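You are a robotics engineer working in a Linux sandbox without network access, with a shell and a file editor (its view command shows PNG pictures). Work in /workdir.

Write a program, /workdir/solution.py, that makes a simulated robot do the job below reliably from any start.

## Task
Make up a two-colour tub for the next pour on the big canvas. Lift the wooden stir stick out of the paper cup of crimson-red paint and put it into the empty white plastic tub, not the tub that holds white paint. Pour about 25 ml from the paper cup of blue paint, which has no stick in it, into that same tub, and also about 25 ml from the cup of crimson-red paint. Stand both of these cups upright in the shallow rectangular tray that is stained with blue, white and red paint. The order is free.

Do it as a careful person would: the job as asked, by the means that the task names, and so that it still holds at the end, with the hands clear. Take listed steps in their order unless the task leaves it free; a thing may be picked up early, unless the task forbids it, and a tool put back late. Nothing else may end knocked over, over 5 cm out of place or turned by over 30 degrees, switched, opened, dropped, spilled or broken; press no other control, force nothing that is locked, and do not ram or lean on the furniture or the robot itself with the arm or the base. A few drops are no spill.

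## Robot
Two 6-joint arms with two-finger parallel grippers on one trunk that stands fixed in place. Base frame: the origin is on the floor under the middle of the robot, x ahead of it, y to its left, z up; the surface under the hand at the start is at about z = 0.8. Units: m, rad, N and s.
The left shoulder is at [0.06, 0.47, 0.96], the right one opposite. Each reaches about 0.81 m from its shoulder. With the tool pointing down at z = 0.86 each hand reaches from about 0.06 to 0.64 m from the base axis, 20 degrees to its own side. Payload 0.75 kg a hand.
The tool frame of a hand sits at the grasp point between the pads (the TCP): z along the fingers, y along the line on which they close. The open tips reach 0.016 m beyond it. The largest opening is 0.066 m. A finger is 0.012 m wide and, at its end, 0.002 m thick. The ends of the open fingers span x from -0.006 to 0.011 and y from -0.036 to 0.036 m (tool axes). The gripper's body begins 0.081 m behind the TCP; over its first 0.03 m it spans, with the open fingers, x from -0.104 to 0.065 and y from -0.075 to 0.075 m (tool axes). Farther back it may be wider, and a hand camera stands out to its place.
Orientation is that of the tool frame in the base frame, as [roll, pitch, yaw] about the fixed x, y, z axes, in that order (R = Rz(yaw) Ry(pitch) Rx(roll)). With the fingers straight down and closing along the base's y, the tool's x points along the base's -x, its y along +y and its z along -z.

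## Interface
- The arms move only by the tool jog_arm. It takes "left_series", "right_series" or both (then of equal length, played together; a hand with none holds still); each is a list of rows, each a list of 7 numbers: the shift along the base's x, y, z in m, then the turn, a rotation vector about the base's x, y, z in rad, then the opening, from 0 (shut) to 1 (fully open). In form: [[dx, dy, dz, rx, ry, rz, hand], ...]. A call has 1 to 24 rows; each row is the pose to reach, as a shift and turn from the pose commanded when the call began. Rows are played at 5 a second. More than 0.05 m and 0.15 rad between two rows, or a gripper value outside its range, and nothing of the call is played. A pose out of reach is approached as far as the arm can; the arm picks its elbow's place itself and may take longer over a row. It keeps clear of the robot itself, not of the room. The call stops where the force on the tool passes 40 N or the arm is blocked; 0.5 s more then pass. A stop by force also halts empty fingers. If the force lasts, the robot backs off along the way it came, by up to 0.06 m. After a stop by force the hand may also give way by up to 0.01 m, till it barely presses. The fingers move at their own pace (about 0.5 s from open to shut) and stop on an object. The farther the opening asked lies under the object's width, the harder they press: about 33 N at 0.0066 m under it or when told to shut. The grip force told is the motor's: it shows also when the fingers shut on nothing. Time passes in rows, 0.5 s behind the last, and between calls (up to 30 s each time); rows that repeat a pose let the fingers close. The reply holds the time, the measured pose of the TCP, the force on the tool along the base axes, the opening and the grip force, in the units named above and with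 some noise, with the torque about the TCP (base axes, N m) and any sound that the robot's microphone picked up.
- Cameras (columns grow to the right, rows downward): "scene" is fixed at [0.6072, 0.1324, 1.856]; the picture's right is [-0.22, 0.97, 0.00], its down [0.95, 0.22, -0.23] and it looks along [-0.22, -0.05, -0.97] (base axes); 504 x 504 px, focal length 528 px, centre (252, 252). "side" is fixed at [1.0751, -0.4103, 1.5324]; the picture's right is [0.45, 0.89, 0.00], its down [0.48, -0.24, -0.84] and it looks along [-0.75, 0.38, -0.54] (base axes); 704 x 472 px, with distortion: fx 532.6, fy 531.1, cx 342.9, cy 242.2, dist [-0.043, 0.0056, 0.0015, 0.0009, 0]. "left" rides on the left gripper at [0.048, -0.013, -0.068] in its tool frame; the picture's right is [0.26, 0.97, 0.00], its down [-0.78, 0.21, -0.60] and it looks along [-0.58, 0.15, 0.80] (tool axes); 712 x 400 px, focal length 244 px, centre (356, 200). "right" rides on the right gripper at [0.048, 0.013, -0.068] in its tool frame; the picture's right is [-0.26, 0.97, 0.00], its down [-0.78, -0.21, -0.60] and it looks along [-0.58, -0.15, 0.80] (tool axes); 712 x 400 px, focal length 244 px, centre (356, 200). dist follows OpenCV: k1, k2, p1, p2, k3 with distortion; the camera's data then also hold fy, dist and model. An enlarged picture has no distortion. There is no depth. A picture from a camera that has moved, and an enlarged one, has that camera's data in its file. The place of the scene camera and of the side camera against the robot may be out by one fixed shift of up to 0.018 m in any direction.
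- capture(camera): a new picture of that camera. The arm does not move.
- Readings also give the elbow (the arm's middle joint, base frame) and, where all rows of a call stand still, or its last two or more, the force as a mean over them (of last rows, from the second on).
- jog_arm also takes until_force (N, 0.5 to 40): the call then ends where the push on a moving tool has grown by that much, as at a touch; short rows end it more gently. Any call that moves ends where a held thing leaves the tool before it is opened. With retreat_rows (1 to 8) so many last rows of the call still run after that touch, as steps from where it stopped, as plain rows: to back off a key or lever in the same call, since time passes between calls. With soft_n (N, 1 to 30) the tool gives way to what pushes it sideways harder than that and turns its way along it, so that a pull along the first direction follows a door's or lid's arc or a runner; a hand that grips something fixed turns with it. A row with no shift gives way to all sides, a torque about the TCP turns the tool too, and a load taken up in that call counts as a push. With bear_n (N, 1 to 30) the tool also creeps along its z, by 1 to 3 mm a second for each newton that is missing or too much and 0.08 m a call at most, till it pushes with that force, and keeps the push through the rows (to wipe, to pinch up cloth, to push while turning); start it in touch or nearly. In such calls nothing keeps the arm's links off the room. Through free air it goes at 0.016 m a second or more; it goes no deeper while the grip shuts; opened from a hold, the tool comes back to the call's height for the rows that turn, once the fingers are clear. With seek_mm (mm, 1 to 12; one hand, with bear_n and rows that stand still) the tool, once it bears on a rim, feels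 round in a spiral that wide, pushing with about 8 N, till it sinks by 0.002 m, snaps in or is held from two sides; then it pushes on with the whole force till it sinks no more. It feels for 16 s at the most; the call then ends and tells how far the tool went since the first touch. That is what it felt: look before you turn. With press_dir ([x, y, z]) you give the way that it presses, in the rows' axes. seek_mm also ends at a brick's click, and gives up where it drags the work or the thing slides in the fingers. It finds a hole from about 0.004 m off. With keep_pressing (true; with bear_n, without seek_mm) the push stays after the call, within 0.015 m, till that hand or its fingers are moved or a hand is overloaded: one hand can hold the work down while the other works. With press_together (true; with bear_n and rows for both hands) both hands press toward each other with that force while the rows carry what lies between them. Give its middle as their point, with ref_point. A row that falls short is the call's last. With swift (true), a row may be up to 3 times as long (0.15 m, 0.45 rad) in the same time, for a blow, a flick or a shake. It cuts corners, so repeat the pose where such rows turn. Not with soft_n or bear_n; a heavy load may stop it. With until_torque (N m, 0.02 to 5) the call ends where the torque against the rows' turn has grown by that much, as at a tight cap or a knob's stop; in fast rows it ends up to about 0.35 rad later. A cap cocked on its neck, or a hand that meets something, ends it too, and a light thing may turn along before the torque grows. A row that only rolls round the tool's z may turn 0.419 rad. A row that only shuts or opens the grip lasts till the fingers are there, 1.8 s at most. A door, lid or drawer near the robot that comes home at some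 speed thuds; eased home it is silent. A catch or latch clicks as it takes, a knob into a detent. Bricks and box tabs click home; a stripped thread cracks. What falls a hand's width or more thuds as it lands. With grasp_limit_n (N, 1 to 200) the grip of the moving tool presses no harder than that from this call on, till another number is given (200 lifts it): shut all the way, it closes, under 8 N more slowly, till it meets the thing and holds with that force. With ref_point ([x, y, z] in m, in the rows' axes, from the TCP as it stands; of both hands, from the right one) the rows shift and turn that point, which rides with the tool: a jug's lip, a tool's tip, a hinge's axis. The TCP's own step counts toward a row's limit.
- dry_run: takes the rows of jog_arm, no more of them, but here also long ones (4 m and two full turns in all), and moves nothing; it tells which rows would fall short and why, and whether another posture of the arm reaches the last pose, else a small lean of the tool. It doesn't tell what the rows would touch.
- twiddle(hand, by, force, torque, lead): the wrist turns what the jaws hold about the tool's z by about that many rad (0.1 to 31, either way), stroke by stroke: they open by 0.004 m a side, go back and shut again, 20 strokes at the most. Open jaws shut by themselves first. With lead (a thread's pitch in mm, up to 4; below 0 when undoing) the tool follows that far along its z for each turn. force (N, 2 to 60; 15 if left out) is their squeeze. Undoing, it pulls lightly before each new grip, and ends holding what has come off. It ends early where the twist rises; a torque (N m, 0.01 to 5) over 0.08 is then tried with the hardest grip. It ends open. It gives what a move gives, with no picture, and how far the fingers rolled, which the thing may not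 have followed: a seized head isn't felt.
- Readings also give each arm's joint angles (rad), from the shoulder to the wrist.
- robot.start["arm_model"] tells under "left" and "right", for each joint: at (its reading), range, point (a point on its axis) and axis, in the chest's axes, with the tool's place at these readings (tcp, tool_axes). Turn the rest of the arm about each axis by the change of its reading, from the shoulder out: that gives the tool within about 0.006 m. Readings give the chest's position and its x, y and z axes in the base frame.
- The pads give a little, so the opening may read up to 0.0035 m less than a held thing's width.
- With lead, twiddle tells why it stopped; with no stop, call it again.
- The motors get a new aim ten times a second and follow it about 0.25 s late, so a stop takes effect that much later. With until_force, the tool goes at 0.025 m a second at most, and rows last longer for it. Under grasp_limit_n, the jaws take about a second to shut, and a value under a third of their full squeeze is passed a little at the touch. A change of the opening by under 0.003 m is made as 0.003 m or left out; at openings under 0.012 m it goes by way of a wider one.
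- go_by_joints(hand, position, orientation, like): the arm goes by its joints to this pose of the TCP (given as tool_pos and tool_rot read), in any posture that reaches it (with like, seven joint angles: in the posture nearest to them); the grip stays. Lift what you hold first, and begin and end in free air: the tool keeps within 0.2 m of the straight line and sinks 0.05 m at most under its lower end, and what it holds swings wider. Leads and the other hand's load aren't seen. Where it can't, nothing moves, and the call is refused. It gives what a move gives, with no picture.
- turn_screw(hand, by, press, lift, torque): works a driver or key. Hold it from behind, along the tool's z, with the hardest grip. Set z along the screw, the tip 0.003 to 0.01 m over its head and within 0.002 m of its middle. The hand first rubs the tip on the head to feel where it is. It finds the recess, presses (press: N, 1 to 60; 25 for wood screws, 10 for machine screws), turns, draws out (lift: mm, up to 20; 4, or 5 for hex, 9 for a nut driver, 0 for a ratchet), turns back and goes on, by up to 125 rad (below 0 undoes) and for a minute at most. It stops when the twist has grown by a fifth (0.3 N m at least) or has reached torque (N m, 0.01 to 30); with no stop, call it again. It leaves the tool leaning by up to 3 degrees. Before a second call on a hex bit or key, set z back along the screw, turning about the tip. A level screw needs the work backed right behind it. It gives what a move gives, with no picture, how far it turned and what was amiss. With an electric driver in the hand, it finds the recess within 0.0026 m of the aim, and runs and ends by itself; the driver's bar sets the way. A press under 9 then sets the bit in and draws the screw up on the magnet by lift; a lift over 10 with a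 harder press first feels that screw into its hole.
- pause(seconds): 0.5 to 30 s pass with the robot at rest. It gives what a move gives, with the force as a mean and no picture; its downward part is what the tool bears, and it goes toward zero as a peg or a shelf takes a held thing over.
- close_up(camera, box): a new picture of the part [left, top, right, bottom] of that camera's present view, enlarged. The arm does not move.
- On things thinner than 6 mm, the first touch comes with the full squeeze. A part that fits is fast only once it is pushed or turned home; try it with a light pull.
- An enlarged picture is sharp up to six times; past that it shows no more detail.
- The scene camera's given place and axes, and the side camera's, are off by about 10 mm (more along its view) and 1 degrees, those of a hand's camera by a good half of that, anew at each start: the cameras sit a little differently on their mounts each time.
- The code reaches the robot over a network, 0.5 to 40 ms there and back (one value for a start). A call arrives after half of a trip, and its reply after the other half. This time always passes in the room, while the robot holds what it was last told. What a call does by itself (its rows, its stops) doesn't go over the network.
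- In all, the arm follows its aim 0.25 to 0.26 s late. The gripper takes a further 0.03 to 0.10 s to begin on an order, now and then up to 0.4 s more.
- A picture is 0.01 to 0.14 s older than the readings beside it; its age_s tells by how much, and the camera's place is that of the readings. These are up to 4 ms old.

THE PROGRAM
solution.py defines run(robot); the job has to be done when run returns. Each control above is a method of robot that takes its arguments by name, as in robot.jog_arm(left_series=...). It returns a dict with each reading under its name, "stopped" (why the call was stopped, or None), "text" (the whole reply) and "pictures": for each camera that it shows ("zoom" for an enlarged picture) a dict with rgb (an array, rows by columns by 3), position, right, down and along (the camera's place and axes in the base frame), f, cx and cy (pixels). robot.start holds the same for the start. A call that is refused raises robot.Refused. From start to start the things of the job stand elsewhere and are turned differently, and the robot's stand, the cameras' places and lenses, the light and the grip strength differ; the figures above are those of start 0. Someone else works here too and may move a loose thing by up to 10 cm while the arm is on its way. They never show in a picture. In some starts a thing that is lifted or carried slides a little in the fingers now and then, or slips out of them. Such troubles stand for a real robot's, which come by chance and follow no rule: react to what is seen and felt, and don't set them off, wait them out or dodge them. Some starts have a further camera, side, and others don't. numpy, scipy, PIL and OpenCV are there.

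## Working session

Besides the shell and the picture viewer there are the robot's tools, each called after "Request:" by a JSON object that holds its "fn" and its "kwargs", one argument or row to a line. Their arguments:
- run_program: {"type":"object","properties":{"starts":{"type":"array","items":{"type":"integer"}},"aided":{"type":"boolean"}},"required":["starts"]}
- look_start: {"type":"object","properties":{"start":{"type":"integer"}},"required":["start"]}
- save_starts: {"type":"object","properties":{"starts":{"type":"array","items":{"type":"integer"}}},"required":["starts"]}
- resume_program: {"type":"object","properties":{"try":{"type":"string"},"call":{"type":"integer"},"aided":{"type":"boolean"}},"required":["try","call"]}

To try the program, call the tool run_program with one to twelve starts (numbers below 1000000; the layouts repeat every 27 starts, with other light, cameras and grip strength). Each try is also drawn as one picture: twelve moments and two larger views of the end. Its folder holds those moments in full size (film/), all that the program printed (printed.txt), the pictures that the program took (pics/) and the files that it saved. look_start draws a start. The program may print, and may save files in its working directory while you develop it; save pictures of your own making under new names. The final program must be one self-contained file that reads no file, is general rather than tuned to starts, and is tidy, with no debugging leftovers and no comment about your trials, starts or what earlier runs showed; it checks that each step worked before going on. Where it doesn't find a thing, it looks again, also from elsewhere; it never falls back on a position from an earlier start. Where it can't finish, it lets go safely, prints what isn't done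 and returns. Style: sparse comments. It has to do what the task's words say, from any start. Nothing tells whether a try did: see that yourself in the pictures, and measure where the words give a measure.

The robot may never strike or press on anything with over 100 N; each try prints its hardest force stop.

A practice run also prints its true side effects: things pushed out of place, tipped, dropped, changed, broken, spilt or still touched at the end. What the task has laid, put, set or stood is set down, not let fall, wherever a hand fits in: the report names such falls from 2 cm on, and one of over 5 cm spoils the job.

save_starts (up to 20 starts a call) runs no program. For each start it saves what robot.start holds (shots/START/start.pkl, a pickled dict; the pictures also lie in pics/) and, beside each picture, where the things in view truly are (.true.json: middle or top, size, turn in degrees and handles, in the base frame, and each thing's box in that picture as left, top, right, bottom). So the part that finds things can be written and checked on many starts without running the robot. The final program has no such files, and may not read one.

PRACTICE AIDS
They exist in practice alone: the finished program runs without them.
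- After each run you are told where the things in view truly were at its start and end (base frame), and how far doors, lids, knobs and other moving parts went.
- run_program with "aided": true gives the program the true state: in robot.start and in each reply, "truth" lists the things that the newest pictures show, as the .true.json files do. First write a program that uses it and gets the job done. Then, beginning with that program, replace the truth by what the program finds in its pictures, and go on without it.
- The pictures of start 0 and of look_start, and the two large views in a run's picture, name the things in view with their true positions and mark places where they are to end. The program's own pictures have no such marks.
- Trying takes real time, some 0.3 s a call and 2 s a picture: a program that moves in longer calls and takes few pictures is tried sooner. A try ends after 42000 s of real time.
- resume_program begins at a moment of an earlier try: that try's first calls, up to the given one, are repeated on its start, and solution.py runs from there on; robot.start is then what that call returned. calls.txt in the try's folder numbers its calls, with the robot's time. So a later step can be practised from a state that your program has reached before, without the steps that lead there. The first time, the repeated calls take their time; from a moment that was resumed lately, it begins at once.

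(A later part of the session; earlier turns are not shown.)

```bash
cd /workdir; cat dev/p3_plan.py dev/p4_view.py
```

```text
# ---------------------------------------------------------------- planning

HOVER = TABLE + 0.215
PINCH_OPENING = 0.45
FINGERTIP = np.array([0.0025, 0, 0.016])
TAPER = math.atan2(CUP_RIM - CUP_FOOT, CUP_HEIGHT)


def lattice(xs, ys, zs):
    return np.array([(x, y, z) for x in xs for y in ys for z in zs])


CUP_POINTS = np.vstack([circle(12) * CUP_RIM, circle(12) * (CUP_RIM + CUP_FOOT) / 2 - UP * CUP_HEIGHT / 2,
                        circle(12) * CUP_FOOT - UP * CUP_HEIGHT])
STICK_POINTS = lattice((-STICK_WIDTH / 2, STICK_WIDTH / 2), [0], np.linspace(0, STICK_LENGTH, 8))
BODY_POINTS = np.vstack([
    lattice((-0.022, 0.025), np.linspace(-0.075, 0.075, 7), (-0.078, -0.11)),
    lattice((-0.106, -0.083, -0.06), (-0.022, 0.022), (-0.095, -0.135)),
    lattice((0.04, 0.065), (-0.025, 0.025), (-0.065, -0.09)),
    lattice((-0.035, 0.035), (-0.035, 0.035), (-0.14, -0.17, -0.2, -0.23))])


def hand_points(opening):
    sections = ((0.016, -0.006, 0.011, 0.003), (-0.005, -0.011, 0.015, 0.012),
                (-0.03, -0.018, 0.021, 0.024), (-0.055, -0.024, 0.026, 0.033))
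    fingers = [(x, s * (opening * 0.033 + y), z) for z, x0, x1, thick in sections
               for x in (x0, x1) for y in (0, thick) for s in (-1, 1)]
    return np.vstack([BODY_POINTS, fingers])


def laden_points(load, hold):
    return np.vstack([hand_points(0.1), hold.inv().apply(STICK_POINTS if load is STICK else CUP_POINTS)])


@dataclass
class Solid:
    """An upright cylinder, or with half-sizes a box, that stands on the table."""
    centre: np.ndarray
    top: float
    radius: float = 0.0
    half: tuple = (0.0, 0.0)
    yaw: float = 0.0

    def distance(self, points):
        d = np.abs((points[:, :2] - self.centre[:2]) @ rz(self.yaw)[:2, :2]) - self.half
        flat = np.linalg.norm(np.maximum(d, 0), axis=1) + np.minimum(d.max(1), 0) - self.radius
        over = points[:, 2] - self.top
        return np.hypot(np.maximum(flat, 0), np.maximum(over, 0)) + np.minimum(np.maximum(flat, over), 0)


def clearance(poses, points, solids):
    swept = np.vstack([pose.apply(points) for pose in poses])
    return min(float(solid.distance(swept).min()) for solid in solids)


def merit(arm, poses, points, solids):
    """Over 0 where all poses can be reached without touching anything; 1 where that is easy."""
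    ease = 1.0
    for pose in poses:
        ease = min(ease, arm.ease(pose))
        if ease < 0:
            return -1.0
    return min(0.3 + 0.7 * ease, (clearance(poses, points, solids) - 0.006) / 0.025)


def best(options):
    """The (score, choice) with the highest score."""
    return max(options, key=lambda option: option[0], default=(-1.0, None))


def bearing(arm, p):
    return heading(p - arm.shoulder)


def best_azimuth(arm, p, rate):
    """The way for the fingers to point at p; all keep the wrist's roll on one side of its stop."""
    options = []
    for turn in np.radians(np.arange(10, 131, 8)):
        azimuth = bearing(arm, p) - arm.side * turn
        options.append((rate(azimuth) - 0.05 * abs(turn - 0.5), azimuth))
    return best(options)


def raised(arm, pose, z):
    """The pose at height z, drawn toward the shoulder as far as the reach demands."""
    inward = unit(at_height(arm.shoulder - pose.back(arm.kin.hand).p, 0))
    for pull in np.arange(0, 0.2, 0.005):
        goal = Pose(at_height(pose.p, z) + inward * pull, pose.R)
        q = arm.solve(goal)
        if q is not None and q[2] - arm.kin.bend > 0.62:
            return goal
    return Pose(at_height(pose.p, z), pose.R)


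def shown(view, points, solids):
    """The share of the points that the view shows, with none of the solids in front."""
    rays = points[:, None] + (view.pose.p - points)[:, None] * np.linspace(0.03, 0.6, 12)[:, None]
    free = np.all([solid.distance(rays.reshape(-1, 3)).reshape(len(points), -1) > 0 for solid in solids], axis=(0, 2))
    return float((view.at(view.clear, points[None])[0] * free).mean())


def plan_look(arm, R, points, solids, asides=(0.3, 0.5, 0.7), higher=0.0):
    """A pose, turned from R about the vertical, whose camera sees the points to one side of the fingers."""
    window, target = arm.window(), points.mean(0)
    options = []
    for turn, aside, z in lattice(np.radians(np.arange(-60, 61, 15)), asides, higher + np.array([0.01, 0.05, 0.09])):
        turned = rz(turn) @ R
        ray, camera = turned @ [-0.15, aside * arm.side, 1], turned @ arm.mount.p
        p = target - ray * (target[2] - HOVER - z - camera[2]) / ray[2] - camera
        pose = raised(arm, Pose(p, turned), HOVER + z)
        q = arm.solve(pose)
        if arm.kin.ease(q) > 0.15 and (arm.load is None or abs(q[5] - arm.q[5]) < 2.5):
            window.pose = pose @ arm.mount
            options.append((shown(window, points, solids) - 0.06 * abs(turn) - 0.5 * z - 0.05 * abs(aside), pose))
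    return best(options)


def plan_overlook(arm, turn, outlines):
    """A high pose, the fingers turned so far inward, whose camera shows most outlines whole and near."""
    window, options = arm.window(), []
    for p in lattice(np.arange(0.22, 0.56, 0.03), arm.side * np.arange(0, 0.45, 0.04), HOVER + np.array([0.06, 0.14])):
        pose = Pose(p, tool_frame(bearing(arm, p) - arm.side * turn, 0.95, math.pi))
        if arm.ease(pose) > 0.3:
            window.pose = pose @ arm.mount
            worth = sum(window.at(window.clear, outline[None]).mean() ** 6
                        * ramp(norm(outline.mean(0) - window.pose.p), 0.6, 0.36) for outline in outlines)
            options.append((worth - p[2], pose))
    return best(options)[1]


def sweep(arm, a, b, step=0.02):
    """Poses from a to b round the shoulder, turning about the vertical so that a cup stays upright."""
    origin = at_height(arm.shoulder, 0)
    polar = []
    for pose in (a, b):
        wrist = pose.back(arm.kin.hand).p - origin
        polar.append(np.array([heading(wrist), norm(wrist[:2]), wrist[2],
                               wrap(heading(pose.R[:, 2]) - heading(wrist))]))
    change = polar[1] - polar[0]
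    yaw = change[0] + change[3]
    rest = rotvec((rz(yaw) @ a.R).T @ b.R)
    poses = []
    for s in eased(max(norm(b.p - a.p) / step, abs(yaw) / (4 * step), norm(rest) / (4 * step))):
        azimuth, radius, z, _ = polar[0] + change * s
        R = rz(yaw * s) @ a.R @ rot(rest * s)
        poses.append(Pose(origin + rz(azimuth) @ [radius, 0, z] + R[:, 2] * arm.kin.hand, R))
    return poses


def route(arm, goal, solids):
    """Poses that take the load up as far as the things in the way demand, across, and down to goal."""
    start, points = arm.pose, laden_points(arm.load, arm.hold)
    for z in np.arange(min(start.p[2], goal.p[2]), TABLE + 0.36, 0.015):
        a, b = (raised(arm, pose, z) if pose.p[2] < z - 0.004 else pose for pose in (start, goal))
        across = sweep(arm, a, b)
        if clearance(across, points, solids) > min(0.025, clearance([goal], points, solids) - 0.003):
            return ([] if a is start else straight(start, a, 0.012)) + across + (
                [] if b is goal else straight(b, goal, 0.012))
    raise Trouble(f"there is no free way for the {arm.load.name}")


def pinch_hold(arm, pitch):
    """The tool in the cup's frame (origin amid the rim, x the way the fingers point).

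    The finger reaches only so deep that it spans a short chord of the curved wall, amid the wall's
    nearest part; across a long chord the squeeze would twist the cup out of true.
    """
    c, s, slope = math.cos(pitch), math.sin(pitch), math.tan(pitch - 0.23)
    depth = min(0.031, (0.035 - 0.012 * s) * slope - 0.006 * c)
    ahead = (depth + 0.006 * c) / slope / 2
    R = tool_frame(0, pitch, math.pi)
    tcp = np.array([ahead - 0.005, 0, -depth]) - R @ FINGERTIP
    return Pose(np.array([0, -arm.side * 0.0325, 0]), rx(arm.side * TAPER)) @ Pose(tcp, R)


def pinch_depth(hold):
    return -hold.apply(FINGERTIP)[2]


def plan_stand(arm, hold, rim, solids):
    """The azimuth for taking up or setting down a cup whose rim's middle is at rim."""
    hand, laden = hand_points(PINCH_OPENING), laden_points(RED, hold)

    def rate(azimuth):
        low = Pose(rim, rz(azimuth)) @ hold
        lifted = low.shifted(UP * 0.04)
        score = merit(arm, [low, lifted, low.back(0.045)], hand, solids)
        if score > 0:
            score = min(score, 0.5 + merit(arm, straight(lifted, raised(arm, low, HOVER), 0.06), laden, solids))
        return score

    return best_azimuth(arm, rim, rate)


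def plan_pinch(arm, rim, solids, pitches):
    """The hold and the grasp for a standing cup, at the first of the pitches that the arm manages well."""
    options = []
    for pitch in pitches:
        hold = pinch_hold(arm, math.radians(pitch))
        score, azimuth = plan_stand(arm, hold, rim, solids)
        options.append((score, (hold, azimuth)))
        if score > 0.38:
            break
    return best(options)


def plan_return(arm):
    """The tool's pose for setting the load back; a cup that has slid comes as upright as the arm can bring it."""
    if arm.load is STICK:
        return arm.origin
    foot = (arm.origin @ arm.first_hold.inv()).apply(-UP * CUP_HEIGHT)
    lean = rotvec(align((arm.origin @ arm.hold.inv()).R[:, 2], UP))
    for share in (1, 0.7, 0.4, 0):
        R = rot(share * lean) @ arm.origin.R
        base = arm.hold.inv().apply(circle(12) * CUP_FOOT - UP * CUP_HEIGHT) @ R.T
        pose = Pose(foot - at_height(base.mean(0), base[:, 2].min()), R)
        if all(arm.solve(pose.shifted(UP * lift)) is not None for lift in (0, 0.03)):
            break
    return pose


def pour_pose(arm, tub, azimuth, tilt):
    """The tool's pose with the cup tilted and its lip over the middle of the tub, as low as is safe."""
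    R = rz(azimuth) @ rx(-arm.side * tilt)
    lip = np.array([0, arm.side * CUP_RIM, 0])
    drop = -((CUP_POINTS - lip) @ R.T)[:, 2].min()
    return Pose(tub + UP * (0.028 + drop) - R @ lip, R) @ arm.hold


def gauge_pose(arm, tub, azimuth):
    """The tool's pose with the cup upright and the hand camera looking past it at the whole of the tub's floor."""
    camera = arm.hold.apply(arm.mount.p) * [1, 1, 0]
    cup = UP * (0.028 + CUP_HEIGHT) + [-0.02, arm.side * 0.035, 0] - camera
    return Pose(tub, rz(azimuth)) @ arm.hold.shifted(cup)


def plan_pour(arm, tub, solids):
    def rate(azimuth):
        poses = [pour_pose(arm, tub, azimuth, tilt) for tilt in np.radians([0, 20, 40, 60, 80])]
        return merit(arm, [*poses, gauge_pose(arm, tub, azimuth)], hand_points(0.1), solids)

    return best_azimuth(arm, tub, rate)


def plan_stick_grasp(arm, stick, solids):
    """A hold on the faces of a leaning stick, near its clean end."""
    options = []
    for slant in np.radians([0, 15, -15, 30, -30, 45, -45]):
        for roll in (0, math.pi):
            hold = Pose(UP * 0.012, ry(slant) @ rz(roll))
            grasp = stick @ hold
            poses = [grasp, grasp.back(0.04), grasp.shifted(UP * 0.05), raised(arm, grasp, HOVER + 0.03)]
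            options.append((merit(arm, poses, hand_points(PINCH_OPENING), solids) - abs(slant), hold))
    return best(options)


def plan_stick_drop(arm, tub, solids):
    """The tool's pose with the stick on the tub's floor, steep enough for the fingers to clear the rim."""
    options = []
    for turn in np.radians(np.arange(-120, 121, 15)):
        toward, tilt = bearing(arm, tub) + math.pi + turn, math.radians(66)
        R = stick_axes(toward, tilt)
        foot = tub + UP * (0.007 - TUB.height) - rz(toward)[:, 0] * 0.02
        pose = Pose(foot - R[:, 2] * STICK_LENGTH, R) @ arm.hold
        score = merit(arm, [pose, pose.shifted(UP * 0.135), pose.back(0.05)], hand_points(0.3), solids)
        options.append((score - 0.2 * abs(turn), pose))
    return best(options)


def stick_axes(toward, tilt):
    """Axes of a stick whose clean end rises toward a heading: z to the painted end, y out of a face."""
    c, s = np.cos(toward), np.sin(toward)
    down = -np.stack([c * np.cos(tilt), s * np.cos(tilt), np.sin(tilt)], -1)
    across = np.stack([-s, c, 0 * c], -1)
    return np.stack([across, np.cross(down, across), down], -1)


# ---------------------------------------------------------------- pictures

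def camera_pose(picture):
    R = np.array([picture["right"], picture["down"], picture["along"]]).T
    return Pose(np.array(picture["position"]), Rotation.from_matrix(R).as_matrix())


class View:
    """A white-balanced picture, the pose of its camera, and by what angle that pose may be off."""

    def __init__(self, picture, pose=None):
        self.pose = pose or camera_pose(picture)
        self.f = np.array([picture["f"], picture.get("fy") or picture["f"]])
        self.centre = np.array([picture["cx"], picture["cy"]]) - 0.5
        rgb = picture["rgb"].astype(np.float32)
        if picture.get("dist") is not None:
            K = np.array([[self.f[0], 0, self.centre[0]], [0, self.f[1], self.centre[1]], [0, 0, 1]])
            rgb = cv2.undistort(rgb, K, np.array(picture["dist"], float))
        grey = rgb.min(2)
        bright = rgb[::3, ::3][grey[::3, ::3] >= np.median(grey)] + 1
        cast = np.median(bright / bright.mean(1, keepdims=True), axis=0)
        self.rgb = rgb / (cast * np.percentile(bright.mean(1), 75)).astype(np.float32)
        self.clear = np.ones(grey.shape, np.float32)
        self.doubt = 0.035

    def project(self, points):
        local = (np.asarray(points, np.float32) - self.pose.p.astype(np.float32)) @ self.pose.R.astype(np.float32)
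        return (local[..., :2] / np.maximum(local[..., 2:], 0.005) * self.f + self.centre).astype(np.float32)

    def onto(self, pixels, z):
        """Where the rays through these pixels meet the height z."""
        flat = (np.asarray(pixels) - self.centre) / self.f
        rays = np.concatenate([flat, np.ones_like(flat[..., :1])], -1) @ self.pose.R.T
        return self.pose.p + rays * (z - self.pose.p[2]) / rays[..., 2:]

    def scale(self, point):
        """Pixels per metre at this point."""
        return self.f[0] / max((point - self.pose.p) @ self.pose.R[:, 2], 0.01)

    def box(self, points):
        """The part of the picture that holds these points."""
        pixels, size = self.project(points), self.clear.shape[::-1]
        low = np.clip(pixels.min(0) - 6, 0, np.subtract(size, 40))
        return [int(v) for v in (*low, *np.clip(pixels.max(0) + 6, low + 40, size))]

    def at(self, image, points):
        return lookup(image, self.project(points))

    def smooth(self, blur):
        return cv2.GaussianBlur(self.rgb, (0, 0), blur)

    def colour(self, name, blur=0.8):
        """From 0 to 1: how much each pixel looks like the named stuff."""
        r, g, b = cv2.split(self.smooth(blur))
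        if name == "red":
            like = ramp((r - np.maximum(1.3 * g, b)) / (r + 0.03), 0.25, 0.5)
        elif name == "blue":
            like = ramp((b - np.maximum(1.3 * r, g)) / (b + 0.03), 0.25, 0.45)
        elif name == "stain":
            like = ramp((b - r) / (b + 0.1), 0.25, 0.45)
        elif name == "violet":
            like = ramp((np.minimum(r, b) - g) / (b + 0.2), 0.05, 0.15)
        elif name == "wood":
            like = ramp((g - b) / (r + 0.1), 0.1, 0.2) * ramp((r - g) / (r + 0.1), 0.02, 0.08)
        else:
            like = ramp(g, 0.5, 0.3)
        return like * self.clear

    def outline(self, points):
        return cv2.convexHull(np.clip(self.project(points), -5000, 5000).astype(np.int32))

    def without(self, *bodies):
        """The view with whatever these sets of points cover blanked out."""
        view = copy.copy(self)
        view.clear = self.clear.copy()
        for points in bodies:
            if np.all((points - self.pose.p) @ self.pose.R[:, 2] > 0):
                cv2.fillConvexPoly(view.clear, self.outline(points), 0)
        return view

    def edges(self, blur, faint):
        """Each pixel's edge direction as a doubled angle, of length 1 for a clear edge."""
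        log = np.log(self.smooth(blur) + 0.15)
        gx, gy = (cv2.Sobel(log, -1, *order, scale=blur / 8) for order in ((1, 0), (0, 1)))
        xx, yy, xy = (gx * gx).mean(2), (gy * gy).mean(2), (gx * gy).mean(2)
        weight = self.clear / (xx + yy + faint ** 2)
        return np.dstack([(yy - xx) * weight, -2 * xy * weight])


def ramp(value, zero, one):
    return np.clip((value - zero) / (one - zero), 0, 1)


def lookup(image, pixels):
    return cv2.remap(image, pixels.astype(np.float32), None, cv2.INTER_LINEAR)


def tangents(pixels):
    t = np.gradient(pixels, axis=-2)
    return t / (np.linalg.norm(t, axis=-1, keepdims=True) + 1e-9)


def normals(pixels):
    return tangents(pixels)[..., ::-1] * [1, -1]


def traced(edges, pixels):
    """How well the picture's edges run along each curve, point by point."""
    t, e = tangents(pixels), lookup(edges, pixels)
    return e[..., 0] * (t[..., 0] ** 2 - t[..., 1] ** 2) + e[..., 1] * 2 * t[..., 0] * t[..., 1]


def search(score, middle, span, first=3000, rounds=7):
    """The parameters within middle ± span that score best, and their score."""
    random = np.random.default_rng(0)
    low, high = np.subtract(middle, span), np.add(middle, span)
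    pool = np.vstack([middle, random.uniform(low, high, (first, len(low)))])
    values = np.concatenate([score(part) for part in np.array_split(pool, first // 4000 + 1)])
    step = np.array(span) * first ** (-1 / len(low)) * 2
    for _ in range(rounds):
        order = np.argsort(-values)[:30]
        pool, values = pool[order], values[order]
        mixed = pool[random.integers(30, size=(3, 500))]
        fresh = mixed[0] + 0.5 * (mixed[1] - mixed[2]) * random.random((500, 1))
        fresh = np.clip(fresh + random.normal(size=fresh.shape) * step * random.random((500, 1)), low, high)
        pool, values = np.vstack([pool, fresh]), np.concatenate([values, score(fresh)])
        step = step * 0.7
    return pool[values.argmax()], float(values.max())


# ---------------------------------------------------------------- the hand cameras

def finger_outlines(width, back=0.9):
    """Outer edge, tip and inner edge of each finger in the tool frame, running clockwise in the picture."""
    tip = np.array([[0.0088, 0.002, 0.016], [0.0088, 0, 0.016], [-0.001, 0, 0.016]]) + [0, width / 2, 0]
    outer, inner = np.array([0.0061, 0.0129, -0.03]), np.array([-0.0108, 0.0029, -0.03])
    edges = [np.linspace(tip[0] + outer * back, tip[0] + outer * 0.1, 12),
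             np.linspace(tip[1], tip[2], 8)[1:-1],
             np.linspace(tip[2] + inner * 0.1, tip[2] + inner * back, 12)]
    return [edge * [1, -1, 1] for edge in edges] + [edge[::-1] for edge in edges[::-1]]


def find_mount(picture, tool, width):
    """Where the hand camera really sits in the tool frame, from where it sees the fingers."""
    view = View(picture, tool.inv() @ camera_pose(picture))
    light = view.smooth(1.0).max(2)

    def contrast(image, shifts, gap):
        steps = []
        for edge in finger_outlines(width):
            pixels = view.project(edge - shifts[:, None])
            out = normals(pixels) * gap
            steps.append(lookup(image, pixels + out) - lookup(image, pixels - out))
        return np.hstack(steps)

    log = np.log(light + 0.1)
    shift, quality = search(lambda s: np.tanh(contrast(log, s, 3) / 0.6).mean(1), np.zeros(3), [0.024] * 3, 12000)
    shift, _ = search(lambda s: np.sqrt(np.maximum(contrast(light, s, 0.7), 0)).mean(1), shift, [0.005] * 3, 1000)
    return view.pose.shifted(shift), quality


def hand_view(picture, mount, width):
    """The hand camera's view in the tool frame, with the fingers blanked out."""
    view = View(picture, mount)
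    edges = [view.project(edge).astype(np.int32) for edge in finger_outlines(width, 1.6)]
    rgb = view.smooth(2.0)
    hidden = ((rgb.max(2) < 0.3) & (rgb.max(2) < 1.4 * rgb.min(2) + 0.02)).astype(np.uint8)
    hidden[:max(0, min(edges[1][0, 1], edges[4][-1, 1]))] = 0
    for finger in (edges[:3], edges[3:]):
        cv2.fillPoly(hidden, [np.vstack(finger)], 1)
    view.clear -= cv2.dilate(hidden, np.ones((9, 9), np.uint8))
    return view
```

```bash
cd /workdir; cat dev/p5_find.py dev/p6_room.py
```

```text
# ---------------------------------------------------------------- finding things

DISC = np.vstack([circle(n) * r for n, r in ((4, 0.2), (8, 0.5), (12, 0.75))])


def bead_score(view, vessel, rims_of, guess, blur=0.8):
    """Scores rims by both edges of their bead, which is brighter than the wall inside it."""
    light, content = np.sqrt(view.smooth(blur).mean(2)), view.colour(vessel.content, blur)
    rim = rims_of(guess[None])[0]
    shown = view.at(view.clear, rim[None])[0] > 0.9
    half = np.array([view.scale(point) for point in rim[shown]])[:, None] * vessel.bead / 2

    def score(guesses):
        pixels = view.project(rims_of(guesses))
        out, pixels = normals(pixels)[:, shown], pixels[:, shown]
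        outer, inner = (lookup(light, pixels + out * (edge + blur)) - lookup(light, pixels + out * (edge - blur))
                        for edge in (half, -half))
        bare = 1 - 0.5 * lookup(content, pixels - out * (half + 3))
        return ((np.sqrt(np.abs(outer) + 0.002) + np.sqrt(np.maximum(inner, 0) + 0.002)) * bare).mean(1)

    return score


def find_rim(view, vessel, near, span):
    """The middle of a standing vessel's rim within span of near, and how sure that is (0 to 1)."""
    scale = view.scale(near)
    blur = max(1.0, 0.0012 * scale)
    edges, content = view.edges(blur, 0.012), view.colour(vessel.content)
    ring = circle(40)[::-1] * (vessel.radius - vessel.bead / 2)
    distance = norm(near - view.pose.p)
    cell, depth = blur / scale * 1.2, 0.005 + view.doubt * distance
    # From aside the tub's floor does not show; no other tub can stand so near its place.
    known = vessel is TUB and np.max(span) < 0.04

    def middles(guesses):
        flat = near + guesses * [1, 1, 0]
        return (flat + (flat - view.pose.p) * guesses[:, 2:] / distance)[:, None]

    def likeness(guesses):
        middle = middles(guesses)
        pixels = view.project(middle + ring)
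        shown = np.maximum(lookup(view.clear, pixels).mean(1), 0.6)
        disc = view.project(middle + DISC * vessel.radius)
        inside = lookup(content, disc).mean(1) / np.maximum(lookup(view.clear, disc).mean(1), 0.5)
        white = 1 - lookup(content, pixels).mean(1) / shown
        return (traced(edges, pixels).mean(1) / shown * ramp(inside + known, -0.01, 0.15) * ramp(white, 0.4, 0.75)
                - 0.06 * (guesses[:, 2] / depth) ** 2)

    count = np.prod(np.broadcast_to(span, 2) * 2 / cell) * max(1, depth * vessel.radius / distance / cell)
    guess, sure = search(likeness, np.zeros(3), [*np.broadcast_to(span, 2), depth], int(min(count, 90000)) + 2000)
    if sure > 0.3:
        fine = circle(120)[::-1] * (vessel.radius - vessel.bead / 2)
        score = bead_score(view, vessel, lambda guesses: middles(guesses) + fine, guess)
        guess, _ = search(lambda guesses: score(guesses) - 0.01 * (guesses[:, 2] / depth) ** 2,
                          guess, [2 * cell, 2 * cell, depth], 1500)
    return middles(guess[None])[0, 0], sure


def tub_is_at(view, rim):
    """Whether the tub's dark floor, ringed by its white wall, shows under this rim."""
    floor = at_height(rim, TABLE + 0.005)
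    shade, clear = view.colour("shade"), view.clear - view.colour("wood")
    inside = np.vstack([circle(n) * r for n, r in ((8, 0.012), (16, 0.024), (32, 0.036))])
    wall = circle(48) * 0.049 + UP * 0.01

    def score(guesses):
        middles = floor + np.pad(guesses, ((0, 0), (0, 1)))[:, None]
        dark = [view.at(shade, middles + points).mean(1) / np.maximum(view.at(clear, middles + points).mean(1), 0.2)
                for points in (inside, wall)]
        return dark[0] - dark[1] - (guesses ** 2).sum(1) / 0.15 ** 2

    shift, sure = search(score, np.zeros(2), [0.05, 0.05], 1500, 4)
    DBG.log("floor", shift, round(sure, 2))  #D
    return sure > 0.25 and norm(shift) < 0.028


def find_held(view, cup, hold, roll):
    """The hold that the picture shows; the view is in the tool frame and hold is the expected one.

    The pads fix the cup's roll against them, so once known it need not be sought again.
    """
    expected = hold.inv()

    def changes(guesses):
        R = Rotation.from_rotvec(guesses[:, 3:] @ np.eye(3)[:2]).as_matrix()
        return guesses[:, :3] + hold.p - R @ hold.p, R

    def rims_of(guesses, count=120):
        p, R = changes(guesses)
        return expected.apply(p[:, None] + circle(count)[::-1] * (cup.radius - cup.bead / 2) @ R.transpose(0, 2, 1))

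    def strain(guesses):
        return ((guesses / [0.03, 0.004, 0.03, 0.15, 1.2]) ** 2).sum(1)

    blur = view.scale(expected.p) * 0.0009
    edges, paint = view.edges(blur, 0.012), view.colour(cup.content)

    def likeness(guesses):
        pixels = view.project(rims_of(guesses, 60))
        shown = np.maximum(lookup(view.clear, pixels).mean(1), 0.45)
        painted = lookup(paint, pixels - normals(pixels) * blur).mean(1) / shown
        return (traced(edges, pixels).mean(1) / shown - 1.5 * np.maximum(painted - 0.12, 0)
                - 0.2 * strain(guesses) - 0.12 * np.tanh(20 * strain(guesses * [1, 0, 1, 0, 1])))

    guess, sure = search(likeness, np.zeros(5), [0.016, 0.004, 0.016, roll, 0.5], 16000, 12)
    for blur, span in ((1.5, 1.0), (0.8, 0.4)):
        score = bead_score(view, cup, rims_of, guess, blur)
        guess, _ = search(lambda g: score(g) - 0.03 * strain(g), guess,
                          np.array([0.003, 0.002, 0.005, roll / 3, 0.12]) * span, 2000, 14)
    p, R = changes(guess[None])
    return (expected @ Pose(p[0], R[0])).inv(), sure


def stick_score(view, frames_of, ended=True):
    """Scores stick poses by wood inside their clean half and none round it."""
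    along = np.array([0.004, 0.008, 0.015, 0.025, 0.035, 0.045, 0.055, 0.07])
    wood = view.colour("wood")

    def score(guesses):
        tops, R = frames_of(guesses)

        def pixels(points):
            return view.project(tops[:, None] + points @ R.transpose(0, 2, 1))

        inside = pixels(lattice((-0.004, 0, 0.004), [0], along))
        ends = pixels(lattice([0], [0], (-0.002, -0.004, -0.006)))
        beside = []
        for side in (-1, 1):
            edge, middle = (pixels(lattice([side * x], [0], along[1:])) for x in (STICK_WIDTH / 2, 0))
            out = normals(edge)
            out *= np.sign((out * (edge - middle)).sum(-1, keepdims=True) + side * 1e-6)
            beside.append(edge + out * (1 + 0.001 * view.scale(tops[0])))
        shown = np.maximum(lookup(view.clear, inside).mean(1), 0.6)
        return (lookup(wood, inside).mean(1) / shown - 0.4 * ended * lookup(wood, ends).mean(1)
                - 0.6 * lookup(wood, np.hstack(beside)).mean(1))

    return score


def find_leaning(view, vessel, rim):
    """The pose of the stick that leans in a vessel (origin at its clean end), or None."""
    def frames_of(guesses):
        toward, tilt, ahead, aside = guesses.T
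        c, s, tilt = np.cos(toward), np.sin(toward), tilt + vessel.lean
        ahead = ahead - vessel.floor + STICK_LENGTH * np.cos(tilt)
        rise = 0.005 - vessel.height + STICK_LENGTH * np.sin(tilt)
        return rim + np.stack([c * ahead - s * aside, s * ahead + c * aside, rise], 1), stick_axes(toward, tilt)

    score = stick_score(view, frames_of)
    guess, sure = search(lambda g: score(g) - ((g[:, 1:] / [0.5, 0.03, 0.03]) ** 2).sum(1),
                         np.zeros(4), [3.3, 0.15, 0.006, 0.01], 8000, 10)
    tops, R = frames_of(guess[None])
    DBG.log("leaning", vessel.name, tops[0], np.degrees(guess[0]).round(), round(sure, 2))  #D
    return Pose(tops[0], R[0]) if sure > 0.6 else None


def stick_in_hand(view, hold):
    """Whether the stick shows between the fingers; the view is in the tool frame."""
    stick = hold.inv()

    def frames_of(guesses):
        R = Rotation.from_rotvec(guesses[:, :3]).as_matrix() @ stick.R
        return R[..., 2] * 0.025 + guesses[:, 3:], R

    _, sure = search(stick_score(view, frames_of, False), np.zeros(6), [0.08, 0.4, 0.08, 0.008, 0.003, 0.005], 3000)
    DBG.log("in hand", round(sure, 2))  #D
    return sure > 0.5


def rectangle(size, count, part=0.9):
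    """The four sides of a level rectangle."""
    corners = np.array([[1, 1, 0], [-1, 1, 0], [-1, -1, 0], [1, -1, 0]]) * [size[0] / 2, size[1] / 2, 0]
    along = np.linspace(1 - part, 1 + part, count)[:, None] / 2
    return np.array([a + (b - a) * along for a, b in zip(corners, np.roll(corners, -1, 0))])


def laid(points, near, guesses):
    """The points turned about z by each guess's last number and shifted from near by the rest."""
    x, y, z = points.reshape(-1, 3).T
    c, s = np.cos(guesses[:, 3:]), np.sin(guesses[:, 3:])
    return np.stack([c * x - s * y, s * x + c * y, z + 0 * c], -1) + (near + guesses[:, :3])[:, None]


def sides_traced(view, edges, sides, near, guesses):
    """How well edges run along the visible part of each side, and how much of it is visible."""
    pixels = view.project(laid(sides, near, guesses)).reshape(len(guesses), 4, -1, 2)
    found = [traced(edges, pixels[:, k]).mean(1) for k in range(4)]
    shown = [lookup(view.clear, pixels[:, k]).mean(1) for k in range(4)]
    return np.array(found), np.array(shown)


def find_tray(view, near, span):
    """The middle of the tray's rim, the heading of its long side, and how sure that is."""
    stain, scale = view.colour("stain"), view.scale(near)
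    floor = lattice(np.linspace(-0.08, 0.08, 7), np.linspace(-0.05, 0.05, 5), [TRAY_FLOOR - TRAY.height])
    around = rectangle(np.add(TRAY_SIZE, 0.03), 6) - UP * TRAY.height / 2
    rim = rectangle(np.subtract(TRAY_SIZE, 0.002), 12)

    def share(points, guesses):
        pixels = view.project(laid(points, near, guesses))
        return lookup(stain, pixels).mean(1) / np.maximum(lookup(view.clear, pixels).mean(1), 0.4)

    def scorer(blur):
        edges = view.edges(blur, 0.06)

        def score(guesses):
            found, shown = sides_traced(view, edges, rim, near, guesses)
            return (found.mean(0) / np.maximum(shown.mean(0), 0.6) * ramp(share(floor, guesses), 0, 0.25)
                    * ramp(share(around, guesses), 0.35, 0.05))
        return score

    span = np.broadcast_to(span, 2)
    guess, _ = search(scorer(0.004 * scale), np.zeros(4), [*span, 0.002, math.pi / 2],
                      int(np.prod(span) * 8e5) + 4000, 10)
    guess, sure = search(scorer(max(1.0, 0.0015 * scale)), guess, [0.015, 0.015, 0.015, 0.12], 4000, 10)
    return near + guess[:3], guess[3], sure


def find(view, thing, near, span):
    """The pose of a standing thing's rim within span of near, or None."""
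    if thing is TRAY:
        # A wrong fit may borrow two of the tray's sides, so the best fit far around has to be the near one.
        middle, yaw, sure = find_tray(view, near, np.maximum(span, 0.13))
        found = sure > 0.5 and np.all(np.abs(middle - near)[:2] < np.add(span, 0.005))
    else:
        (middle, sure), yaw = find_rim(view, thing, near, span), 0.0
        found = sure > 0.65
    DBG.log("find", thing.name, middle, round(sure, 2), found)  #D
    return Pose(middle, rz(yaw)) if found else None


def find_canvas(view, beside):
    """The big canvas, which is whiter or gaudier than the table and covers none of the points beside it."""
    near = np.array([0.85, -0.1, TABLE + CANVAS_HEIGHT])
    rows, columns = np.nonzero(view.colour("violet") > 0.5)
    painted = view.onto(np.stack([columns, rows], 1), near[2])[::len(rows) // 150 + 1] if len(rows) else near[None]
    rgb = view.smooth(0.8)
    showy = np.log(rgb.max(2) + 0.1) + 3 * (rgb.max(2) - rgb.min(2))

    def covers(guesses, points, margin):
        d, c, s = points - near - guesses[:, None, :3], np.cos(guesses[:, 3:]), np.sin(guesses[:, 3:])
        return ((np.abs(d[..., 0] * c + d[..., 1] * s) < CANVAS_SIZE[0] / 2 + margin)
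                & (np.abs(d[..., 1] * c - d[..., 0] * s) < CANVAS_SIZE[1] / 2 + margin))

    def scorer(gap):
        inner, outer = (rectangle(np.add(CANVAS_SIZE, 2 * margin), 40, 0.97) for margin in (-gap, gap))

        def score(guesses):
            a, b = (view.project(laid(sides, near, guesses)) for sides in (inner, outer))
            shown = lookup(view.clear, a) * lookup(view.clear, b) > 0.99
            steps = (ramp(lookup(showy, a) - lookup(showy, b), 0.02, 0.08) - 0.3) * shown
            covered = ramp(covers(guesses, painted, 0.01).mean(1), 0.3, 0.8)
            return 4 * steps.mean(1) + covered - 1 - covers(guesses, np.array(beside), 0.02).any(1)
        return score

    guess, _ = search(scorer(0.008), [0, 0, 0, math.pi / 2], [0.15, 0.25, 0.002, 0.15], 30000, 10)
    guess, _ = search(scorer(0.004), guess, [0.012, 0.012, 0.002, 0.03], 2000)
    return Solid(near + guess[:3], near[2], 0.0, (CANVAS_SIZE[0] / 2, CANVAS_SIZE[1] / 2), guess[3])


# ---------------------------------------------------------------- the paint in a cup

INNER_RIM, INNER_FOOT, INNER_DEPTH = 0.034, 0.0245, 0.074
INNER_TAPER = (INNER_RIM - INNER_FOOT) / INNER_DEPTH


def volume(up, level):
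    """Millilitres in a cup under the plane up . x = level (cup frame)."""
    depth = (np.arange(300) + 0.5) / 300 * INNER_DEPTH
    radius = INNER_RIM - INNER_TAPER * depth
    cut = np.clip((level + up[2] * depth) / max(norm(up[:2]), 1e-6) / radius, -1, 1)
    area = radius ** 2 * (np.arccos(-cut) + cut * np.sqrt(1 - cut ** 2))
    return float(area.mean() * INNER_DEPTH * 1e6)


def brim_tilt(millilitres):
    """The tilt at which so much paint reaches the lip."""
    return brentq(lambda tilt: volume(rx(tilt)[:, 2], -INNER_RIM * math.sin(tilt))
                  - np.clip(millilitres, 10, 180), 0.01, 1.5)


def pool_radius(depth):
    """The tub's inner radius so far under its rim."""
    return 0.0525 - 0.101 * depth


def find_pool(view, rim):
    """The middle of the paint's surface in the tub, or of its dark floor, from the size of its outline."""
    scale = view.scale(rim - UP * TUB.height)
    clear = cv2.erode(view.clear - view.colour("wood"), np.ones((9, 9), np.uint8))

    def middles(guesses):
        flat = rim + guesses * [1, 1, 0] - UP * (TUB.height - 0.008)
        return flat + (view.pose.p - flat) * guesses[:, 2:] / (view.pose.p[2] - flat[:, 2:])

    def scorer(blur):
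        light = np.sqrt(view.smooth(blur)[..., 1])

        def score(guesses):
            middle = middles(guesses)
            pixels = view.project(middle[:, None] + circle(180)[::-1] * pool_radius(rim[2] - middle[:, 2:, None]))
            out = normals(pixels) * blur
            step = lookup(light, pixels + out) - lookup(light, pixels - out)
            return (np.tanh(step / 0.15) * lookup(clear, pixels)).mean(1)
        return score

    guess, _ = search(scorer(0.002 * scale), np.zeros(3), [0.025, 0.025, 0.016], 4000)
    guess, sure = search(scorer(0.0005 * scale), guess, [0.002, 0.002, 0.005], 2000, 12)
    return middles(guess[None])[0], sure


def find_paint(view, cup, up):
    """The paint's plane in a tilted cup, from its edge on the lip's side; the view is in the cup's frame."""
    turns = heading(-up) - np.linspace(-1.2, 1.2, 81)
    ring = np.stack([np.cos(turns), np.sin(turns), 0 * turns], 1)
    rgb = view.smooth(view.f[0] / 400)
    pale = np.log(rgb[..., 1 if cup is RED else 0] / (rgb.max(2) + 0.02) + 0.25)
    paint = view.colour(cup.content)

    def planes(guesses):
        ups = Rotation.from_rotvec(guesses[:, 1:] * UP).apply(up)
        return ups, guesses[:, 0] * (up[2] - INNER_TAPER * norm(up[:2])) - INNER_RIM * norm(up[:2])

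    def score(guesses):
        ups, levels = planes(guesses)
        side = ups @ ring.T
        z = (levels[:, None] - INNER_RIM * side) / np.maximum(ups[:, 2:] + INNER_TAPER * side, 0.05)
        pixels = view.project(ring * (INNER_RIM + INNER_TAPER * z)[..., None] + z[..., None] * UP)
        out = normals(pixels) * view.f[0] / 250
        step = np.clip(lookup(pale, pixels + out) - lookup(pale, pixels - out), -0.2, 0.8)
        usable = (z < -0.001) * lookup(view.clear, pixels) * lookup(paint, pixels - 2 * out)
        weight = np.cos(turns - turns[40]) ** 2
        return (step * usable) @ weight / weight.sum() - 0.1 * guesses[:, 1] ** 2

    guess, sure = search(score, [-0.022, 0.0], [0.022, 0.25], 3000, 8)
    ups, levels = planes(guess[None])
    return ups[0], float(levels[0]), sure

# ---------------------------------------------------------------- the table

STANDING = (TUB, RED, BLUE, TRAY)
WORK_AREA = np.array([0.53, 0.05, TABLE]), (0.28, 0.42)
CLUTTER = Solid(np.zeros(3), TABLE + 0.022, 2.0)


def looking_down(arm, place):
    return tool_frame(bearing(arm, place) - arm.side * 0.6, 1.1, math.pi)


class Room:
    """Where the things stand in the scene camera's reckoning, as last seen: for each the pose of its rim."""

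    def __init__(self, robot):
        self.robot = robot
        self.at = {}
        self.stick_in = RED
        self.overview = self.canvas = None

    def view(self, camera="scene", around=None):
        if around is None:
            reply = self.robot.capture(camera=camera)
        else:
            box = View(self.robot.start["pictures"][camera]).box(around)
            reply = self.robot.close_up(camera=camera, box=box)
        DBG.pic(DBG.tag + " " + camera, reply)  #D
        return View(next(iter(reply["pictures"].values())))

    def close_up(self, thing, size):
        return self.view(around=self.at[thing].p + lattice((-size, size), (-size, size), (-0.05, 0.05)))

    def rim(self, thing, margin=0.0):
        if thing is TRAY:
            return self.at[thing].apply(rectangle(np.add(TRAY_SIZE, 2 * margin), 8).reshape(-1, 3))
        return self.at[thing].apply(circle(24) * (thing.radius + margin))

    def find(self, view, thing, near, span):
        if thing is TRAY:
            view = view.without(*(np.vstack([self.rim(other, 0.006), self.rim(other, -0.005) - UP * other.height])
                                  for other in self.at if other is not TRAY))
        pose = find(view, thing, at_height(near, TABLE + thing.height), span)
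        if pose and thing in CUPS and TUB in self.at:
            tub = self.at[TUB].p
            if norm(view.onto(view.project(pose.p), tub[2]) - tub) < TUB.radius - 0.02:
                return None
        return pose

    def seek(self, view, thing, near, span):
        """Look for a thing, and note its place if it shows."""
        pose = self.find(view, thing, near, span)
        if pose:
            self.at[thing] = Pose(view.onto(view.project(pose.p), TABLE + thing.height), pose.R)
        return pose

    def find_stick(self):
        """The pose of the stick, if it leans in the crimson cup or in the tub."""
        for vessel in sorted((RED, TUB), key=lambda vessel: vessel is not self.stick_in):
            view = self.close_up(vessel, 0.085)
            stick = self.seek(view, vessel, self.at[vessel].p, 0.015) and find_leaning(view, vessel, self.at[vessel].p)
            if stick:
                self.stick_in = vessel
                return stick
        return None

    def survey(self, arms=()):
        """Find everything: from above, and what is hidden there from the side or from these arms' hands."""
        self.overview = self.view()
        missing = [thing for thing in STANDING if thing not in (arm.load for arm in arms)
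                   and not self.seek(self.overview, thing, *WORK_AREA)]
        if missing and "side" in self.robot.start["pictures"]:
            view = self.view("side")
            missing = [thing for thing in missing if not self.seek(view, thing, *WORK_AREA)]
        for arm in arms if missing and not any(arm.load for arm in arms) else ():
            places = [self.at[thing].p for thing in missing if thing in self.at]
            for place in places + list(lattice((0.38, 0.52, 0.66), arm.side * np.array([0.26, 0.08]), [TABLE + 0.06])):
                pose = plan_look(arm, looking_down(arm, place), place + circle(12) * 0.06, [CLUTTER], (0,), 0.04)[1]
                if missing and pose:
                    arm.go(pose)
                    view = arm.view()
                    missing = [thing for thing in missing if not self.seek(view, thing, place, 0.14)]
            arm.park()
        if missing:
            raise Trouble("cannot find the " + " or the ".join(thing.name for thing in missing))
        if self.canvas is None:
            self.canvas = find_canvas(self.overview, [pose.p for pose in self.at.values()])
        DBG.survey(self)  #D

    def calibrate(self, arm):
        """Match what the hand sees with what the scene camera sees: the joints' offsets, that camera's shift."""
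        seen = []
        for count, turn in enumerate((0.3, 0.7, 1.1, 0.1, 0.5, 0.9)):
            if count >= 3 and len(seen) >= 6:
                break
            arm.go(plan_overlook(arm, turn, [self.rim(thing, 0.03) for thing in STANDING]))
            view = arm.view()
            view.doubt = 0.12
            for thing, known in self.at.items():
                span = 0.03 + 0.16 * norm(known.p - view.pose.p)
                found = shown(view, self.rim(thing), self.solids(thing)) > 0.8 and self.find(view, thing, known.p, span)
                if found:
                    seen.append((arm.q, arm.pose.inv().apply(found.p), known.p))
        if len(seen) < 2:
            raise Trouble("the hand camera does not show what the scene camera shows")
        freedom = [0.025, 0.008, 0.01, 0.04, 0.035, 0.05, 0.025, 0.025]

        def misfit(x):
            gaps = []
            for q, local, known in seen:
                gap = local - arm.kin.forward(q + x[:6]).inv().apply(known - [*x[6:], 0])
                ray = unit(local - arm.mount.p)
                gap = (gap - 0.6 * ray * (gap @ ray)) / 0.005
                gaps.append(gap / (1 + gap @ gap / 4) ** 0.25)
            return np.concatenate([*gaps, x / freedom])

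        x = least_squares(misfit, np.zeros(8), x_scale=0.01).x
        DBG.log("calibrated", np.degrees(x[:6]).round(1), x[6:], (misfit(x)[:-8].reshape(-1, 3) * 5).round().astype(int).tolist())  #D
        arm.offsets, arm.shift = x[:6], np.array([*x[6:], 0])

    def solids(self, *but):
        solids = [self.canvas]
        for thing in (RED, BLUE, TUB):
            if thing in but:
                continue
            radius, height = thing.radius, thing.height
            if thing is self.stick_in:
                radius = STICK_LENGTH * math.cos(thing.lean) - thing.floor
                height = STICK_LENGTH * math.sin(thing.lean) + 0.005
            solids.append(Solid(self.at[thing].p, TABLE + height, radius))
        return solids

    def in_tray(self, cup):
        inside = np.abs(self.at[TRAY].inv().apply(self.at[cup].p))[:2]
        return bool(np.all(inside < np.array(TRAY_SIZE) / 2 - CUP_FOOT + 0.002))

    def slot(self, arm, cup):
        """The roomiest place for a cup in the tray's own frame; the first cup takes the far end."""
        tray, other = self.at[TRAY], BLUE if cup is RED else RED
        places = lattice(np.linspace(-0.06, 0.06, 25), np.linspace(-0.02, 0.02, 11), [0])
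        places[:, 2] = TRAY_FLOOR + CUP_HEIGHT - TRAY.height - 0.001
        neighbour = tray.inv().apply(self.at[other].p) if self.in_tray(other) else -places
        walls = (np.array(TRAY_SIZE) / 2 - 0.004 - CUP_FOOT - np.abs(places[:, :2])).min(1)
        gap = np.linalg.norm((places - neighbour)[:, :2], axis=1) - 2 * CUP_RIM
        far = np.linalg.norm(tray.apply(places) - arm.shoulder, axis=1)
        return places[np.argmax(np.minimum(walls, gap) + 0.01 * far)]

    def vacant(self, cup):
        """Places for the rim's middle where the cup would have bare table all round."""
        rgb = self.overview.smooth(0.8)
        relief = cv2.morphologyEx(np.log(rgb.mean(2) + 0.05), cv2.MORPH_GRADIENT, np.ones((3, 3), np.uint8))
        bare = ((rgb.max(2) < 1.25 * rgb.min(2)) & (rgb.min(2) > 0.4) & (relief < 0.2)).astype(np.float32)
        cv2.fillConvexPoly(bare, self.overview.outline(self.at[cup].p + CUP_POINTS * [1.25, 1.25, 1]), 1)
        places = lattice(np.arange(0.3, 0.7, 0.015), np.arange(-0.3, 0.45, 0.015), [TABLE])
        foot = np.vstack([circle(int(r * 1200) + 1) * r for r in np.arange(0, 0.045, 0.005)])
        free = self.overview.at(bare, places[:, None] + foot).mean(1) > 0.985
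        for solid in self.solids(cup):
            free &= solid.distance(places) > CUP_RIM + 0.025
        free &= (np.abs(self.at[TRAY].inv().apply(places)[:, :2]) > np.array(TRAY_SIZE) / 2 + 0.045).any(1)
        return places[free] + UP * CUP_HEIGHT
```

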